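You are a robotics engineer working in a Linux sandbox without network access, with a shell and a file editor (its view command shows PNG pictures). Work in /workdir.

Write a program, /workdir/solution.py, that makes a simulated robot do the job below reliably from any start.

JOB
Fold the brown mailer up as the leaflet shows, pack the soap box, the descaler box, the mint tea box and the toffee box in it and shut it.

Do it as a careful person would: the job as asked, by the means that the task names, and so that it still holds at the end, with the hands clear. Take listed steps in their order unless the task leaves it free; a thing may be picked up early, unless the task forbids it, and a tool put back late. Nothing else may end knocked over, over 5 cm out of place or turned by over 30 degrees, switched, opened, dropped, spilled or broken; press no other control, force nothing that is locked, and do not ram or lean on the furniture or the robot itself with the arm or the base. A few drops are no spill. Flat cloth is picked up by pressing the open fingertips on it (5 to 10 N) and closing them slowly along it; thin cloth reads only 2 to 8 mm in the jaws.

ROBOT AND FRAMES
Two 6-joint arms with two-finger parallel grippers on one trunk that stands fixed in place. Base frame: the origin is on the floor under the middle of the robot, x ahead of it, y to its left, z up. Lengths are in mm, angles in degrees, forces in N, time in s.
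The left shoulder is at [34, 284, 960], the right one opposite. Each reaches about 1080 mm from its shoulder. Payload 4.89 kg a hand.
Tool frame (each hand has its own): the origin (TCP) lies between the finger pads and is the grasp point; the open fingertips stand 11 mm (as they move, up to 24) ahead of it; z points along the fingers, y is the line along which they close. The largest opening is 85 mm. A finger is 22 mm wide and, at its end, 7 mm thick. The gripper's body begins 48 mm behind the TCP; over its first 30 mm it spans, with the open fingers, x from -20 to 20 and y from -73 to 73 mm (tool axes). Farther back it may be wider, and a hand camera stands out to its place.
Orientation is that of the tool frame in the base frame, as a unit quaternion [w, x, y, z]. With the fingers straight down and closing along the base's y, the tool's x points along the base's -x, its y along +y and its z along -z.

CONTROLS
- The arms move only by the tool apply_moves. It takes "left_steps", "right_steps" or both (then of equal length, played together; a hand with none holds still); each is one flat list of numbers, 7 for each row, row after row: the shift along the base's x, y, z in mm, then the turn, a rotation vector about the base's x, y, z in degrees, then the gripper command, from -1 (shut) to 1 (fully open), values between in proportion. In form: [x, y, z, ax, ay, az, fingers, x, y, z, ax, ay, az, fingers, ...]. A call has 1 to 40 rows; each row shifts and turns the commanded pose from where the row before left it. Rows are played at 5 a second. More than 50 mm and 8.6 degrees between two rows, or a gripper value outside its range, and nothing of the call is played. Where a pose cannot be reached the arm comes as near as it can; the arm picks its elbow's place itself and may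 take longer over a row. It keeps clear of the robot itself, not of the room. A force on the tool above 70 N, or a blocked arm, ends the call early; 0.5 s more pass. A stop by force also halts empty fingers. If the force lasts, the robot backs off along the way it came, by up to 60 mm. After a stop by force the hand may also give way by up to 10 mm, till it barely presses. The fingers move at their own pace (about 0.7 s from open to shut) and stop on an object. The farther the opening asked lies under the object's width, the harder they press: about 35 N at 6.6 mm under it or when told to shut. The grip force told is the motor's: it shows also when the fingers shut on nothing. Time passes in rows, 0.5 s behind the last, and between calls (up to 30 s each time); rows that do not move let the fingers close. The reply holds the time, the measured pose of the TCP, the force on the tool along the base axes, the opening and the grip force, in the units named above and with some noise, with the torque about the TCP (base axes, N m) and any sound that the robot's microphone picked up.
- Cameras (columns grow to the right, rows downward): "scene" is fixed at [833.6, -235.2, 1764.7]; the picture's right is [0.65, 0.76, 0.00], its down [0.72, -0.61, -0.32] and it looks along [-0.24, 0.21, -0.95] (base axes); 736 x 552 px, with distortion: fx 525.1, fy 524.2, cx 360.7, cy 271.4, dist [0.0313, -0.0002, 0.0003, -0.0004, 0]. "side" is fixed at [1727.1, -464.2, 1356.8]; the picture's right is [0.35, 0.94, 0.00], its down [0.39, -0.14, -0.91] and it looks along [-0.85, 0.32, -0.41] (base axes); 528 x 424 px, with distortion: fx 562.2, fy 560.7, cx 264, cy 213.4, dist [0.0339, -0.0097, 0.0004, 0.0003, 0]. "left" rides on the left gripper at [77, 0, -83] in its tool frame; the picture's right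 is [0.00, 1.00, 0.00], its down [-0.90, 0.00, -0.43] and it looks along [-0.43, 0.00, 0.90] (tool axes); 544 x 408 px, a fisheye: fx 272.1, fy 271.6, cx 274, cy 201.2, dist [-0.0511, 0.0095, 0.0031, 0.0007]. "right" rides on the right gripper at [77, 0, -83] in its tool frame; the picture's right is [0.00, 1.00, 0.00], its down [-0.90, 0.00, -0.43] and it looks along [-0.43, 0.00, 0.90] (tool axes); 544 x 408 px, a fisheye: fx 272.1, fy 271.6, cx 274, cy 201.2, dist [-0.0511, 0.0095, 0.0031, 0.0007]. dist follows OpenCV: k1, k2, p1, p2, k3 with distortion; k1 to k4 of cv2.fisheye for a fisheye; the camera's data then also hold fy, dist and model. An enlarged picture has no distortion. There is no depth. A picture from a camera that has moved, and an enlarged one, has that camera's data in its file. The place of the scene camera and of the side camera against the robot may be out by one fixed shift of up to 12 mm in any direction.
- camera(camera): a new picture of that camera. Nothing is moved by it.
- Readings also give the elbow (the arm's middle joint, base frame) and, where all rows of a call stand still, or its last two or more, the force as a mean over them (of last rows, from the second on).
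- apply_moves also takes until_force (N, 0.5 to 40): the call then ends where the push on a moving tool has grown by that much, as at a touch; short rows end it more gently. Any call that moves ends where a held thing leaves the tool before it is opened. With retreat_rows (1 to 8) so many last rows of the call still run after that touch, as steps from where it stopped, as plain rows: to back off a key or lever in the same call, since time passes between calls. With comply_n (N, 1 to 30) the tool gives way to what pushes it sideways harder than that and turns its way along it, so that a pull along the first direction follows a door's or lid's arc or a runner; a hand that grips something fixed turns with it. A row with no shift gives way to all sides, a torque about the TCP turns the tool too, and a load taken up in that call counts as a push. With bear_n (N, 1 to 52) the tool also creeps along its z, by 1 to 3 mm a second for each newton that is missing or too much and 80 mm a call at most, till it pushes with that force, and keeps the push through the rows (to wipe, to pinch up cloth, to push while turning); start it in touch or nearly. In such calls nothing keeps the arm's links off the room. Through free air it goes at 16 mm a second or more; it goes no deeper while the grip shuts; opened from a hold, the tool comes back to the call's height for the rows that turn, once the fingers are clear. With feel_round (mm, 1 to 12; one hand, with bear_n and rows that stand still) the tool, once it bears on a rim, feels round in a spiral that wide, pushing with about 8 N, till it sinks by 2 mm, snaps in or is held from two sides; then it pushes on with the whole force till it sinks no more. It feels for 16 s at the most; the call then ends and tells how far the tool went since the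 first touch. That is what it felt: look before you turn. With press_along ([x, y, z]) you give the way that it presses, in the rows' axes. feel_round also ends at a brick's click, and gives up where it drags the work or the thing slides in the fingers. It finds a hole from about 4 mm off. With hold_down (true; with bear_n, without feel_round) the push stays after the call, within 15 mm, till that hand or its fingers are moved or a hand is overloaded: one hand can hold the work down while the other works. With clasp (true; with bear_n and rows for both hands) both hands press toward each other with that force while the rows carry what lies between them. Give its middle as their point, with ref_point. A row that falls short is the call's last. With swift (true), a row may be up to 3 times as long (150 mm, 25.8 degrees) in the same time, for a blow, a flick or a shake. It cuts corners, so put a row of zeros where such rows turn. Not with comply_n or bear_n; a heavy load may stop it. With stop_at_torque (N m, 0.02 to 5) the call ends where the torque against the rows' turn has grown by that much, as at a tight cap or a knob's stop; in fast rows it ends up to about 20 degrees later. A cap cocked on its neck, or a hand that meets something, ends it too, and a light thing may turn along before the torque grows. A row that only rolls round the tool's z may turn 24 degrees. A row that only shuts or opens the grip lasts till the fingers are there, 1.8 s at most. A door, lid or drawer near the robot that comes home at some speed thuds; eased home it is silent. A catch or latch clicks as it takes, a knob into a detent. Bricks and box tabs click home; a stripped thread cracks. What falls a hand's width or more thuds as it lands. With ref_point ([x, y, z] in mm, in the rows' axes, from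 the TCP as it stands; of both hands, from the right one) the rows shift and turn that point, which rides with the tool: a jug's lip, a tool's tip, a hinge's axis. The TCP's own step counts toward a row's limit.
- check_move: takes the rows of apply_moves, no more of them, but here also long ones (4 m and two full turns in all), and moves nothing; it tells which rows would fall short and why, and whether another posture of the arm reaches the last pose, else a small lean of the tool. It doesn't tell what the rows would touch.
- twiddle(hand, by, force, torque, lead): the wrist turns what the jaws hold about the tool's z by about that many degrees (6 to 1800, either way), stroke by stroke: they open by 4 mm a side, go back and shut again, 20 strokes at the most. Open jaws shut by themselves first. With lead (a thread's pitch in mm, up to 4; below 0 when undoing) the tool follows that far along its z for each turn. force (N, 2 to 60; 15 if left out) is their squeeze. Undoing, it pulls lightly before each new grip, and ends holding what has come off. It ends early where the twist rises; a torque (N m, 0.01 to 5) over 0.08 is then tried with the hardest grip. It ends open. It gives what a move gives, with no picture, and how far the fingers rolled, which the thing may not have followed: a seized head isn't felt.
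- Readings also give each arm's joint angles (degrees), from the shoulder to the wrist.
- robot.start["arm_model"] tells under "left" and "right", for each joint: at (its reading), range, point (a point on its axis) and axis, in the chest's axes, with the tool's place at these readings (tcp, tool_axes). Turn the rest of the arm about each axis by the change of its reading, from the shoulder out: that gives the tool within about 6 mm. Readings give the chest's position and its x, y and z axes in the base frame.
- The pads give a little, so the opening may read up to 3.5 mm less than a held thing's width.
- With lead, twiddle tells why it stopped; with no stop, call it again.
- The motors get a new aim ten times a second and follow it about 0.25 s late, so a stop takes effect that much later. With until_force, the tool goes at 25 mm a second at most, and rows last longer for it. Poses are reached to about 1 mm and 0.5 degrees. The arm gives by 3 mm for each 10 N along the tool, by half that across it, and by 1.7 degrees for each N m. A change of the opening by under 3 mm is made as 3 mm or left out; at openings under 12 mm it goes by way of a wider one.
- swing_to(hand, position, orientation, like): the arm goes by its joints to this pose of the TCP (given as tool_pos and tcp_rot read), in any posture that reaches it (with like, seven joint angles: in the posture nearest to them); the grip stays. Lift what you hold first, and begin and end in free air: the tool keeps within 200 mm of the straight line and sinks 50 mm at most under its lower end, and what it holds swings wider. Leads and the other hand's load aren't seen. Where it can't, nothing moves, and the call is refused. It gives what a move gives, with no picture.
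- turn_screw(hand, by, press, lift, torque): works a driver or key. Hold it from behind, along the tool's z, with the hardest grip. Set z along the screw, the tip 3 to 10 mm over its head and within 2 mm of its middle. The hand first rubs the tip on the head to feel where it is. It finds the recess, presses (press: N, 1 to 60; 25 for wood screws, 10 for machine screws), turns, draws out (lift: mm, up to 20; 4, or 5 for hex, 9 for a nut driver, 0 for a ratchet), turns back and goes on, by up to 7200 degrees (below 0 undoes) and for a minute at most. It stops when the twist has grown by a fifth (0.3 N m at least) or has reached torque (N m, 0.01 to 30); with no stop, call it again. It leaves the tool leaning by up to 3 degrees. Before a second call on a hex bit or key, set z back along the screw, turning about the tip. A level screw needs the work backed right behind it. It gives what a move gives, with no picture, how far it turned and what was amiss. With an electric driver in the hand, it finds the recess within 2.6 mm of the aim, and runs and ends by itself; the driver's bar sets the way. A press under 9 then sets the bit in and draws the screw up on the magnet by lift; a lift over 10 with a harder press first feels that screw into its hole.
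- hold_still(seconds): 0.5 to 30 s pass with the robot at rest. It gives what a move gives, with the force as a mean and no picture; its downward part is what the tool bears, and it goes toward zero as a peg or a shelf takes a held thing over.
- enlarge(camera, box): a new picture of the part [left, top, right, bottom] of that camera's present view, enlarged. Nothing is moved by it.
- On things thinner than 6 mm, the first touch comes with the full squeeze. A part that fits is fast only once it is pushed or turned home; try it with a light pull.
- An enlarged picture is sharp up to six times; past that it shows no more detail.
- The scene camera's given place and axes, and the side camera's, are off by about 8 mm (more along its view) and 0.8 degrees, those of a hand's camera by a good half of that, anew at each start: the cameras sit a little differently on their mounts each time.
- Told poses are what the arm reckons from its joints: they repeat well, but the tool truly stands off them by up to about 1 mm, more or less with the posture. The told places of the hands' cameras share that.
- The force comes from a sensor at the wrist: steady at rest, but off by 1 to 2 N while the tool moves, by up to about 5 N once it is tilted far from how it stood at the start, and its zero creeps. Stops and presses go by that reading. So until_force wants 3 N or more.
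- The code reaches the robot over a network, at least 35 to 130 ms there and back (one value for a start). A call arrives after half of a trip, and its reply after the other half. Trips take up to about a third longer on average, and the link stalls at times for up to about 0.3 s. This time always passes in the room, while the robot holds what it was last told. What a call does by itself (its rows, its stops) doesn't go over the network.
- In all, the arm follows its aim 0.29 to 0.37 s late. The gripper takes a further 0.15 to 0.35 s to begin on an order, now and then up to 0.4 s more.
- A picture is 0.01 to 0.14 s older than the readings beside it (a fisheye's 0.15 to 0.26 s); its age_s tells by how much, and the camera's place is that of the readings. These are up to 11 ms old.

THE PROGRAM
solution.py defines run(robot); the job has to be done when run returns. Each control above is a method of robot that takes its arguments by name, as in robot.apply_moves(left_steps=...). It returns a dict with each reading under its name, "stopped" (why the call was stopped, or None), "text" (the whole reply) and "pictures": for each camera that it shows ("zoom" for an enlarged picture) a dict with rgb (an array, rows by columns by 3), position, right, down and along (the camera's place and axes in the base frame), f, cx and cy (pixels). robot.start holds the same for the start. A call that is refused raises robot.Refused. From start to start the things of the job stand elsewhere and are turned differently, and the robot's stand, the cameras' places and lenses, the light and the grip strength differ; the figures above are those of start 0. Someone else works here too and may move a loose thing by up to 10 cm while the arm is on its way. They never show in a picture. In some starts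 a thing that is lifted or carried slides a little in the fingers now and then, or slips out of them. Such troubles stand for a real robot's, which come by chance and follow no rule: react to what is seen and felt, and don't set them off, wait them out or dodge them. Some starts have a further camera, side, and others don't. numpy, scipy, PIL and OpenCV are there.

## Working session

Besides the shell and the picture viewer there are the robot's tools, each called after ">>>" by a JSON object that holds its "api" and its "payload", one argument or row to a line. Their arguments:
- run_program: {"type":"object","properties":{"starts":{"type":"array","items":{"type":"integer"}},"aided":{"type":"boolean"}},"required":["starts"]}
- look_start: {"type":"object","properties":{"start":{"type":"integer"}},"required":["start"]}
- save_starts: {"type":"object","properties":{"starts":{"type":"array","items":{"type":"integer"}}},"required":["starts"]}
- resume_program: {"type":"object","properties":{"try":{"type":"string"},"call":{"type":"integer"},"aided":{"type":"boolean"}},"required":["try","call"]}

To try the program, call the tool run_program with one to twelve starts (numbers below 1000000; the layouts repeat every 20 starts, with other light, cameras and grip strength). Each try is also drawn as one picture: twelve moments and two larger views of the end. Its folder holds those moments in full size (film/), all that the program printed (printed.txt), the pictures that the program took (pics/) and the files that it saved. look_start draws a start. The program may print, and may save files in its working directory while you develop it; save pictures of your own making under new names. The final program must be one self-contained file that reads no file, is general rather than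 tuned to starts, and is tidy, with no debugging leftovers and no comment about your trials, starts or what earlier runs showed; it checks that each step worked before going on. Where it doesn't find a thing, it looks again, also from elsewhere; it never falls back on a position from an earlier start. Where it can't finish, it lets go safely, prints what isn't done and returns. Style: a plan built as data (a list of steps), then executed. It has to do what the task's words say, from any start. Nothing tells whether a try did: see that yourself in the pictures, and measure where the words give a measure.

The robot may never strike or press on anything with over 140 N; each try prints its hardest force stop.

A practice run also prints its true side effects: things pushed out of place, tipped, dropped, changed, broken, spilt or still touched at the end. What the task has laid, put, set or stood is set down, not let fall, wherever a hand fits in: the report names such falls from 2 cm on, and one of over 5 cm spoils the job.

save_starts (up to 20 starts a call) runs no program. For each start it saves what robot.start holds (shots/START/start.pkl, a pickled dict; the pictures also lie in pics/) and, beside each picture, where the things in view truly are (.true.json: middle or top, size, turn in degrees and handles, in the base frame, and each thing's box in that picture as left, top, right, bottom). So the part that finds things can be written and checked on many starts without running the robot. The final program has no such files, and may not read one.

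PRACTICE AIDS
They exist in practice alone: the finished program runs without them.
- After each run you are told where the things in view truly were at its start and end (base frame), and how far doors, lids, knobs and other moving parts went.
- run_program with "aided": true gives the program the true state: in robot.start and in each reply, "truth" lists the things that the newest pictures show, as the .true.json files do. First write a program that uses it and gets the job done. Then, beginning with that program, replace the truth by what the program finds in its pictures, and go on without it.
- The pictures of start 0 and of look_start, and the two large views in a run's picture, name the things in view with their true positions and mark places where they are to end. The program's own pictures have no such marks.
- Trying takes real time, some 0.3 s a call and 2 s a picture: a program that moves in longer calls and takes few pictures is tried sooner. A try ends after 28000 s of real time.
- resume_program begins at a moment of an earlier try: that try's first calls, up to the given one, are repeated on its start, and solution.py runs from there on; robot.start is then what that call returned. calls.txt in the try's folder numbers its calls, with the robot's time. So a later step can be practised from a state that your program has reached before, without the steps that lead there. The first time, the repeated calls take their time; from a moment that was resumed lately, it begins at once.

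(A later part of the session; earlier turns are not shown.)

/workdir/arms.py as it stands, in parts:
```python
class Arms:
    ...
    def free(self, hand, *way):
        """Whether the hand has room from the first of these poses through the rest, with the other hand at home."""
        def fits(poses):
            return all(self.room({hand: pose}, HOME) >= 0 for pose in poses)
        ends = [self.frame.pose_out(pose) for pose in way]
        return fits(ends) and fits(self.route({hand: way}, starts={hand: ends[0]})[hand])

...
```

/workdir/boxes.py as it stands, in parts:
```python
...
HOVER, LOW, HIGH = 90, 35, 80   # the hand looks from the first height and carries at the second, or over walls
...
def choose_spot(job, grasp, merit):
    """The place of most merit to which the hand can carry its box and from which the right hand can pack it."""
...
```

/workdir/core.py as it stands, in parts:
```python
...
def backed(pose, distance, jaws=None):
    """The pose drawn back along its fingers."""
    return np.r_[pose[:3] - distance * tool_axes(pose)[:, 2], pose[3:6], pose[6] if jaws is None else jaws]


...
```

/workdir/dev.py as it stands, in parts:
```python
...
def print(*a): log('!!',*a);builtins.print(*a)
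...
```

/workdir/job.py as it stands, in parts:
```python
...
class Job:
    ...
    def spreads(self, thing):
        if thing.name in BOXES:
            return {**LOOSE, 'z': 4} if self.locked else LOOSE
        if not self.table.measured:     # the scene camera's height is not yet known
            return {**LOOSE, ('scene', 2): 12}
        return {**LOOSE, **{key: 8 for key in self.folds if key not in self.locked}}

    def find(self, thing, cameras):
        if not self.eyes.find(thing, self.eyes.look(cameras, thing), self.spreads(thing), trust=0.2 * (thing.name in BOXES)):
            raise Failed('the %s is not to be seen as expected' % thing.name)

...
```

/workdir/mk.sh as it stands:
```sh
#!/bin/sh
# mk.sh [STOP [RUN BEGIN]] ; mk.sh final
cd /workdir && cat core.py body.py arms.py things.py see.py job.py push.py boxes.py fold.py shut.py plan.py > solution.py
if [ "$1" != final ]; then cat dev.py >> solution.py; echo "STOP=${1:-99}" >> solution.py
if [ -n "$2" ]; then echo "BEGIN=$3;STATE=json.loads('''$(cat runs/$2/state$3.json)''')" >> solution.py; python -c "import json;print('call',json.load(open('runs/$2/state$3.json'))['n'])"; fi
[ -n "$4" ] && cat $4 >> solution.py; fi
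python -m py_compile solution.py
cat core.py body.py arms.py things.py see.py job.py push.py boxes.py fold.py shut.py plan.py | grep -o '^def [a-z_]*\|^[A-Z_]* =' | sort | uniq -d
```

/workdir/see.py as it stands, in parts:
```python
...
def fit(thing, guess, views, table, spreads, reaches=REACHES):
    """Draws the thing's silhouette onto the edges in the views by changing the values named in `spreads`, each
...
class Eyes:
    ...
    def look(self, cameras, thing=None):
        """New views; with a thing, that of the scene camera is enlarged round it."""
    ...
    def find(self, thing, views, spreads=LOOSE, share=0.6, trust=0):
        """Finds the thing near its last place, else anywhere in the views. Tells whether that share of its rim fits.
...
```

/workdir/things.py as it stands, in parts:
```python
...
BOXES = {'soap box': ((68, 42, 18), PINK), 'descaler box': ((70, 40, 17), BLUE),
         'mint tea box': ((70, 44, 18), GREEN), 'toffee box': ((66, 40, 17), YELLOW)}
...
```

```bash
cd /workdir && cat boxes.py arms.py
```

```text
# ---------------------------------------------------------------- handling the four boxes

# Where each box goes in the mailer. The lid's wings and tuck flap need the room along the side and front walls.
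BERTHS = {'soap box': (-40, 27), 'descaler box': (39, 27), 'mint tea box': (-39.5, -23), 'toffee box': (38.5, -22)}
TIPPED = 10     # a box is set in tipped by this much, which keeps the knuckles off the side wall
HOVER, LOW, HIGH = 90, 35, 80   # the hand looks from the first height and carries at the second, or over walls


def grasps():
    """Ways to take a box, the plainest first: the hand, its pose in the box's frame, the side of the box that the jaws
    span, and how far they are askew (they turn the box square as they shut). A leaning hand reaches farther."""
    holds = (1, 0), (1, -12), (1, 12), (0, 0), (1, -25), (1, 25)
    for cant, hand, lean, (side, skew), way in product((0, -12, 12), HANDS[::-1], range(0, 61, 5), holds, (90, 270)):
        if side or not cant:
            height = 8 + 8 * sin(lean) + abs(cant) / 3
            grasp = to(min(lean, 15) * side, 0, height, 180 * (lean > 35), (lean, 0), 85 - 15 * side)
            yield hand, Frame(yaw=way - 90 * side).pose_out(swung(grasp, grasp[:3], [cant, 0, 0])), side, skew


FETCHING = list(grasps())
PACKING = [('right', to(0, -5 * s, 10, 180 + 90 * s, (0, -12 * s), 85), 0, 0) for s in (1, -1)]


def placed(job, hand, place, grasp, skew=0):
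    """The hand's pose for a grasp of a box at this place."""
    askew = np.r_[grasp[:3], Frame(yaw=skew).pose_out(grasp)[3:]]
    return job.arms.bodies[hand].unwound(Frame([*place[:2], 0], place[2]).pose_out(askew))


def hand_clear(job, hand, box, pose):
    """Whether the hand keeps off the other boxes and off all that stands up of the mailer."""
    spread = tool_axes(pose)[:2, 1] * (pose[6] / 2 + 6)
    for other in job.boxes.values():
        tips = job.table.frame(other.place).into(job.table.points([pose[:2] + spread, pose[:2] - spread]))
        if other is not box and (np.abs(tips[:, :2]) < other.size()[:2] / 2 + 13).all(1).any():
            return False
    edges = np.vstack([balls(*ends, 0, 12) for solid in job.mailer.solids(job.mailer.state, job.table)
                       for ends in zip(solid, np.roll(solid, 1, 0))])
    standing = edges[edges[:, 2] > job.table.level + 10]
    return not len(standing) or gap_between(job.arms.bodies[hand].shape(job.arms.frame.pose_out(pose))[1], standing) > 0


def choose_grasp(job, box, choices):
    """The first of these grasps that can be made, if possible unlike those that have failed; or None."""
    arms, repeat = job.work_at(), None
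    for hand, grasp, side, skew in choices:
        pose = placed(job, hand, box.place, grasp, skew)
        if arms.free(hand, backed(pose, HOVER), pose, raised(pose, LOW)) and hand_clear(job, hand, box, pose):
            choice = hand, pose, grasp, box.size()[side]
            if all(np.abs(pose - miss).max() > 20 for miss in box.misses):
                return choice
            repeat = repeat or choice
    return repeat


def laden(job, hand):
    return hand == job.carrier and job.arms.opening(hand) > 10 and job.arms.reading[hand + '_gripper_force'] > 4


def check_hold(job, box, span):
    if not (laden(job, job.carrier) and span - 6 < job.arms.opening(job.carrier) < span + 4):
        box.lost = True
        raise Failed('the %s is not in the jaws' % box.name)


def in_mailer_frame(job, box):
    return job.table.frame(job.mailer.place).into(box.solids(box.state, job.table)[0])


def approach(job, box, choices):
    """Brings a hand close to a box by stages. It looks at each stage, and begins anew if the box lies elsewhere."""
    arms, aimed, gap = job.work_at(), {}, HOVER
    for _ in range(8):
        choice = choose_grasp(job, box, choices)
        if not choice:
            raise Failed('the %s is out of reach' % box.name)
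        hand, pose, _, _ = choice
        if hand not in aimed or np.abs(aimed[hand] - pose).max() > 14:
            job.go_home(*set(HANDS) - {hand})
            gap = HOVER
            arms.travel({hand: backed(pose, gap)})
        elif gap == HOVER:
            gap = LOW
            arms.go(hand, backed(pose, gap), pace=20)
        else:
            return choice
        job.errand = box, pose
        job.find(box, [hand])
        aimed = {hand: pose}
    raise Failed('the %s does not stay put' % box.name)


def pick_up(job, box, choices):
    """Takes a box. Gives the hand's pose in the box's frame and the width held."""
    arms, (hand, pose, grasp, span) = job.arms, approach(job, box, choices)
    if not arms.go(hand, pose, pace=5, until_force=8):
        box.lost = True
        raise Failed('the fingers do not get past the %s' % box.name)
    arms.jaws(hand, span - 8)
    job.carrier, job.source = hand, arms.pose(hand)
    check_hold(job, box, span)
    by_walls = job.locked and in_mailer_frame(job, box)[:, 1].max() > -65
    arms.shift(hand, z=HIGH if by_walls else LOW, pace=15)
    check_hold(job, box, span)
    return backed(grasp, finger_reach(grasp[6]) - finger_reach(span - 8), span - 8), span


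def set_down(job, box, span, depth, opening):
    check_hold(job, box, span)
    job.arms.feel(job.carrier, depth, 5, 2)
    job.arms.jaws(job.carrier, opening)
    hand, job.carrier, job.errand = job.carrier, None, None
    job.arms.go(hand, backed(job.arms.pose(hand), 30), pace=8)
    job.arms.go(hand, backed(job.arms.pose(hand), HOVER - 30))


def parking_room(job, box):
    """For each cell, how far a box there stays clear of the edges and the other things, and of all that folding sweeps."""
    places = [job.mailer.place]
    if not job.locked and misfit(job, places[0]) > 1:
        for push in plan_pushes(job, ()):
            places += [pushed(places[-1], push, part) for part in (0.25, 0.5, 0.75, 1)]
    places += list(np.linspace((*places[-1][:2], wrap(places[-1][2])), job.station(), 6))
    swept = [solid for place in places for solid in job.mailer.solids(dict(zip(LOOSE, place)), job.table)]
    swept += [job.table.frame(job.station()).out(prism(rectangle(-290, 0, -110, 290), 0, 0))]
    gaps = [job.table.inside(GRID) - 42, leaflet_gap(job, GRID @ (1, 1j)) - 90]
    gaps += [np.linalg.norm(GRID - other.place[:2], axis=2) - 100 for other in job.boxes.values() if other is not box]
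    return np.min(gaps, 0), distance_from(footprint(swept)) - 50


def choose_spot(job, grasp, merit):
    """The place of most merit to which the hand can carry its box and from which the right hand can pack it."""
    arms, lifted = job.arms, job.arms.pose(job.carrier)
    spots = GRID[::5, ::5].reshape(-1, 2)[np.argsort(-merit[::5, ::5], axis=None)]
    for spot in spots[np.unique(np.int32(np.geomspace(1, 1000, 900))) - 1]:
        for swing in sorted(range(-150, 181, 30), key=abs):
            place = (*spot, lifted[3] - grasp[3] + swing)
            pose = placed(job, job.carrier, place, grasp)
            if handy(job, place) and arms.free(job.carrier, backed(pose, HOVER), pose, raised(pose, LOW), lifted):
                return place
    raise Failed('no room to put the box')


def park(job, name):
    """Puts a box out of the mailer's way, where the right hand can take it upright; by stages if need be."""
    box, arms = job.boxes[name], job.work_at()
    for stage in range(3):
        free, unswept = parking_room(job, box)
        unswept = np.minimum(unswept, STATION_X - 120 - GRID[..., 0])
        distance = np.linalg.norm(GRID - box.place[:2], axis=2)
        if np.minimum(free + 10, unswept).flat[distance.argmin()] > -15 * stage:
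            if handy(job, box.place, 4) and choose_grasp(job, box, PACKING):
                return
        grasp, span = pick_up(job, box, FETCHING)
        hand = job.carrier
        place = choose_spot(job, grasp, 5 * np.minimum(free, 0) + np.minimum(free, 15) + np.minimum(unswept, 25) - distance / 15)
        pose = placed(job, hand, place, grasp)
        arms.go(hand, raised(pose, arms.pose(hand)[2] - pose[2]), raised(pose, 12), pace=30)
        set_down(job, box, span, 20, min(span + 24, 85))
        box.place = place
        job.find(box, [hand])


def handy(job, place, margin=12):
    """Whether the right hand could take a box for packing there, and that much nearer to the robot."""
    poses = [placed(job, 'right', np.subtract(place, (margin, 0, 0)), grasp) for _, grasp, _, _ in PACKING]
    return any(job.arms.free('right', backed(pose, HOVER), pose - (0, 0, 0, margin, 0, 0, 0), pose + (0, 0, 0, margin, 0, 0, 0))
               for pose in poses)


def stowed(job, box):
    return (np.abs(in_mailer_frame(job, box)[:, :2]) < (92, 60)).all()


def slide_in_jaws(job, box, held):
    """How far the right hand's last view shows its box to have slid sideways from the frame `held`."""
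    guess = dict(zip(('x', 'y', 'z', 'yaw'), (*held.origin - (0, 0, job.table.level), held.yaw)))
    values, matched, _ = fit(box, {**job.eyes.mounts, **box.state, **guess}, [job.eyes.views['right']], job.table, {'x': 6, 'y': 6, 'z': 2})
    return held.into([values['x'], values['y'], 0])[1] if matched > 12 else 0


def pack(job, name):
    box, (x, y), length = job.boxes[name], BERTHS[name], BOXES[name][0][0]
    release_front_wall(job)
    if not choose_grasp(job, box, PACKING):
        if stowed(job, box):
            return
        park(job, name)
    grasp, span = pick_up(job, box, PACKING)
    arms, s, yaw = job.work_at(job.mailer.place), np.sign(x), 270 - grasp[3]
    before_wall = Frame([x - 12 * s, -115, arms.pose('right')[2] - grasp[2]], yaw)
    arms.travel({'right': before_wall.pose_out(grasp)}, 0)
    held = Frame(arms.frame.out(before_wall.origin), arms.frame.yaw + yaw)
    job.locate(['scene', 'right'])
    check_hold(job, box, span)
    grasp[1] -= slide_in_jaws(job, box, held)
    level = Frame([x, y, 2 * HALF], yaw).pose_out(grasp)
    pose = swung(level, np.array([x - s * length / 2, y, 2 * HALF]), [0, -s * TIPPED, 0])
    inner = pose - (12 * s, 0, 0, 0, 0, 0, 0)
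    arms.go('right', to(z=level[2] + HIGH), raised(inner, HIGH), raised(inner, 24), raised(pose, 22), pace=20)
    set_down(job, box, span, 28, span + 6)
    box.place = *arms.frame.out([x, y, 0])[:2], arms.frame.yaw
    arms.go('right', OVER_TRAY)
    job.find(box, ['right'])
    if not stowed(job, box):
        raise Failed('the %s does not lie in the mailer' % name)


class Arms:
    """Moves the hands through waypoints given in a frame of the caller's choice."""

    def __init__(self, robot):
        self.robot, self.reading, self.clicks = robot, robot.start, 0
        self.bodies = {hand: Body(robot.start, hand) for hand in HANDS}
        self.frame, self.obstacles, self.aim = Frame(), np.zeros((1, 4)), {}
        for hand in HANDS:
            self.aim[hand] = to(az=180, jaws=min(self.opening(hand), 85))
            self.aim[hand] = self.measured(hand)

    def measured(self, hand):
        w, x, y, z = self.reading[hand + '_tcp_rot']
        axes, aim = Rotation.from_quat([x, y, z, w]).as_matrix(), self.aim[hand]
        return pose_of(self.reading[hand + '_tool_pos'] + axes[:, 2] * finger_reach(aim[6]), axes, aim)

    def pose(self, hand):
        return self.frame.pose_into(self.aim[hand])

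    def tip(self, hand):
        return self.frame.into(self.measured(hand)[:3])

    def force(self, hand):
        return np.array(self.reading[hand + '_force']) @ self.frame.axes

    def opening(self, hand):
        return self.reading[hand + '_gripper_width']

    def shape(self):
        return np.vstack([part for hand in HANDS for part in self.bodies[hand].shape(self.measured(hand))[:2]])

    def room(self, poses, others=None):
        """By how many mm these poses are in reach and well clear of the obstacles and of the robot itself."""
        shapes, margins = {}, []
        for hand, pose in {**(others or self.aim), **poses}.items():
            arm, fingers, reach = self.bodies[hand].shape(pose)
            shapes[hand], ends = np.vstack([arm, fingers]), np.vstack([arm[-14:], fingers])
            if hand in poses:
                margins += [reach - 6, gap_between(shapes[hand], self.obstacles) - 20,
                            (ends[:, 0] - ends[:, 3]).min() - TRUNK_FRONT, gap_between(fingers, arm[:-14]) - 45,
                            np.linalg.norm(arm[-5, :2] - self.bodies[hand].foot[:2]) - SHOULDER_ROOM]
        return min(*margins, gap_between(*shapes.values()) - 20)

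    def route(self, ways, pace=45, starts=None):
        """The hands' poses, row by row, that lead through their waypoints side by side."""
        paths = {hand: [(starts or self.aim)[hand]] for hand in ways}
        for i in range(max(map(len, ways.values()))):
            ends, count = {}, 1
            for hand, way in ways.items():
                a, wish = paths[hand][-1], way[i] if i < len(way) else to()
                b = ends[hand] = self.frame.pose_out(np.where(np.isnan(wish), self.frame.pose_into(a), wish))
                swing = np.hypot(b[3] - a[3], np.linalg.norm(b[4:6] - a[4:6]))
                count = max(count, np.linalg.norm(tcp_of(b) - tcp_of(a)) / pace, swing / 7)
            for hand, path in paths.items():
                path += list(np.linspace(path[-1], ends[hand], int(np.ceil(count)) + 1)[1:])
        return {hand: path[1:] for hand, path in paths.items()}

    def free(self, hand, *way):
        """Whether the hand has room from the first of these poses through the rest, with the other hand at home."""
        def fits(poses):
            return all(self.room({hand: pose}, HOME) >= 0 for pose in poses)
        ends = [self.frame.pose_out(pose) for pose in way]
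        return fits(ends) and fits(self.route({hand: way}, starts={hand: ends[0]})[hand])

    def call(self, control, **arguments):
        self.reading = getattr(self.robot, control)(**arguments)
        self.clicks += sum(line.count('click') for line in re.findall('heard:.*', self.reading['text']))
        return self.reading

    def move(self, ways, pace=45, rest=0, **options):
        """Plays the hands' waypoints and `rest` more rows. Returns False if the robot stopped at a touch."""
        paths = self.route(ways, pace)
        least = min(self.room({hand: self.aim[hand] for hand in ways}) - 2, -15)
        if any(self.room(dict(zip(paths, row))) < least for row in zip(*paths.values())):
            raise Failed('there is no room for the arms')
        return self.play({hand: path + path[-1:] * rest for hand, path in paths.items()}, **options)

    def play(self, paths, **options):
        done, total = 0, min(map(len, paths.values()))
        while done < total:
            parts = {hand: [self.aim[hand]] + path[done:done + 40] for hand, path in paths.items()}
            steps = {hand + '_steps': [number for a, b in zip(part, part[1:]) for number in row_between(a, b)]
                     for hand, part in parts.items()}
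            stopped = self.call('apply_moves', **steps, **options)['stopped']
            row = re.search(r'row (\d+)', stopped or '')
            played = min(int(row[1]) if row else 40, total - done)
            for hand, part in parts.items():
                self.aim[hand] = part[played]
                if stopped or 'bear_n' in options or np.linalg.norm(self.force(hand)) < 2:
                    self.aim[hand] = self.measured(hand)
            if 'out of reach' in self.reading['text']:
                self.aim.update({hand: self.measured(hand) for hand in parts})
                raise Failed('a hand could not reach its place')
            if stopped and 'left the tool' in stopped:
                self.move({hand: [self.frame.pose_into(part[played])] for hand, part in parts.items()})
            elif stopped and 'until_force' in options and 'limit' not in stopped:
                return False
            elif stopped:
                raise Failed('the arm was stopped: %s' % stopped)
            done += played
        return True

    def go(self, hand, *way, **options):
        return self.move({hand: way}, **options)

    def travel(self, poses, height=130):
        """Takes the hands to their poses, crossing at this height or more, by the first way that has room."""
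        def way(hand, detour):
            now, pose = self.pose(hand), poses[hand]
            start, end = raised(now, max(height - now[2], 0)), raised(pose, max(height - pose[2], 0))
            top, hub = max(start[2], end[2]), self.frame.into(HUB)
            return [start, *([], [to(z=top), raised(end, top - end[2])], [to(*hub, end[3], (0, 0))])[detour], end, pose]

        def room(ways):
            paths = self.route(ways)
            return min(0, *[self.room(dict(zip(paths, row))) for row in zip(*paths.values())])
        self.move(max(({hand: way(hand, detour) for hand in poses} for detour in (1, 0, 2)), key=room))

    def shift(self, hand, x=0, y=0, z=0, **options):
        return self.go(hand, to(*self.pose(hand)[:3] + (x, y, z)), **options)

    def jaws(self, hand, opening):
        """Opens or shuts the fingers with the hand at rest."""
        pose = self.pose(hand)
        self.go(hand, backed(pose, finger_reach(pose[6]) - finger_reach(opening), opening))

    def feel(self, hand, depth, force=3, pace=3):
        """Lowers the hand until it touches something and gives the fingertips' height there."""
        if self.shift(hand, z=-depth, pace=pace, until_force=force):
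            raise Failed('the %s hand felt nothing under it' % hand)
        return self.tip(hand)[2]

    def bear(self, hand, force):
        self.go(hand, to(), rest=5, bear_n=force, press_along=[0, 0, -1], hold_down=True)
```

```bash
cd /workdir && mkdir -p bak062 && cp core.py body.py arms.py things.py see.py job.py push.py boxes.py fold.py shut.py plan.py dev.py bak062/ && python - <<'E'
def sub(f,a,b):
    s=open(f).read(); assert s.count(a)==1,(f,a,s.count(a)); open(f,'w').write(s.replace(a,b))
sub('job.py',"""        if not self.eyes.find(thing, self.eyes.look(cameras, thing), self.spreads(thing), trust=0.2 * (thing.name in BOXES)):
""","""        views = self.eyes.look(cameras, thing)
        if not self.eyes.find(thing, views, self.spreads(thing), trust=0.2 * (thing.name in BOXES)):
""")
sub('boxes.py',"""    return any(job.arms.free('right', backed(pose, HOVER), pose - (0, 0, 0, margin, 0, 0, 0), pose + (0, 0, 0, margin, 0, 0, 0))
               for pose in poses)
""","""    twist = np.array([0, 0, 0, margin, 0, 0, 0])
    return any(job.arms.free('right', backed(pose, HOVER), pose - twist, pose + twist) for pose in poses)
""")
sub('boxes.py',"""    values, matched, _ = fit(box, {**job.eyes.mounts, **box.state, **guess}, [job.eyes.views['right']], job.table, {'x': 6, 'y': 6, 'z': 2})
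""","""    state = {**job.eyes.mounts, **box.state, **guess}
    values, matched, _ = fit(box, state, [job.eyes.views['right']], job.table, {'x': 6, 'y': 6, 'z': 2})
""")
E
./mk.sh final; awk 'length>125' solution.py; python - <<'E'
import ast,re
s=open('/workdir/solution.py').read()
t=ast.parse(s)
names=set()
for n in ast.walk(t):
    if isinstance(n,(ast.FunctionDef,ast.ClassDef)): names.add(n.name)
for n in t.body:
    if isinstance(n,ast.Assign):
        for x in ast.walk(n):
            if isinstance(x,ast.Name) and isinstance(x.ctx,ast.Store): names.add(x.id)
for n in sorted(names):
    if len(re.findall(r'\b'+n+r'\b',s))<2: print('unused',n)
attrs={x.attr for x in ast.walk(t) if isinstance(x,ast.Attribute) and isinstance(x.ctx,ast.Store)}
loads={x.attr for x in ast.walk(t) if isinstance(x,ast.Attribute) and isinstance(x.ctx,ast.Load)}
print(attrs-loads)
E
python -m pyflakes solution.py; grep -n 'print\|open(' solution.py; wc solution.py
```

```text
        """Finds the mailer and makes its frame the working one. A hand that pinches the front wall knows best where that is."""
        place = choose_spot(job, grasp, 5 * np.minimum(free, 0) + np.minimum(free, 15) + np.minimum(unswept, 25) - distance / 15)
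unused run
set()
455:def footprint(solids):
695:        top = np.where(footprint(mailer.solids(mailer.state, table)), 1, self.bare_table())
1075:    return np.min(gaps, 0), distance_from(footprint(swept)) - 50
1540:            print('The %s hand could not be drawn back: %s' % (hand, trouble))
1555:        print('Trying to %s: %s' % (title, trouble))
1564:            print('Not done: ' + '; '.join(title for title, *_ in PLAN[number:]))
1566:    print('The mailer is folded, packed and shut.')
 1566  9764 77135 solution.py
python3.13: No module named pyflakes
```

```bash
cd /workdir && python - <<'E'
def sub(f,a,b):
    s=open(f).read(); assert s.count(a)==1,(f,a,s.count(a)); open(f,'w').write(s.replace(a,b))
sub('job.py','"""Finds the mailer and makes its frame the working one. A hand that pinches the front wall knows best where that is."""','"""Finds the mailer and makes its frame the working one. A hand that pinches the front wall tells where that is."""')
sub('boxes.py',"""        place = choose_spot(job, grasp, 5 * np.minimum(free, 0) + np.minimum(free, 15) + np.minimum(unswept, 25) - distance / 15)
""","""        merit = 5 * np.minimum(free, 0) + np.minimum(free, 15) + np.minimum(unswept, 25) - distance / 15
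        place = choose_spot(job, grasp, merit)
""")
E
./mk.sh final; awk 'length>125' solution.py; cp solution.py final_a.py
```

```text
(no output)
```

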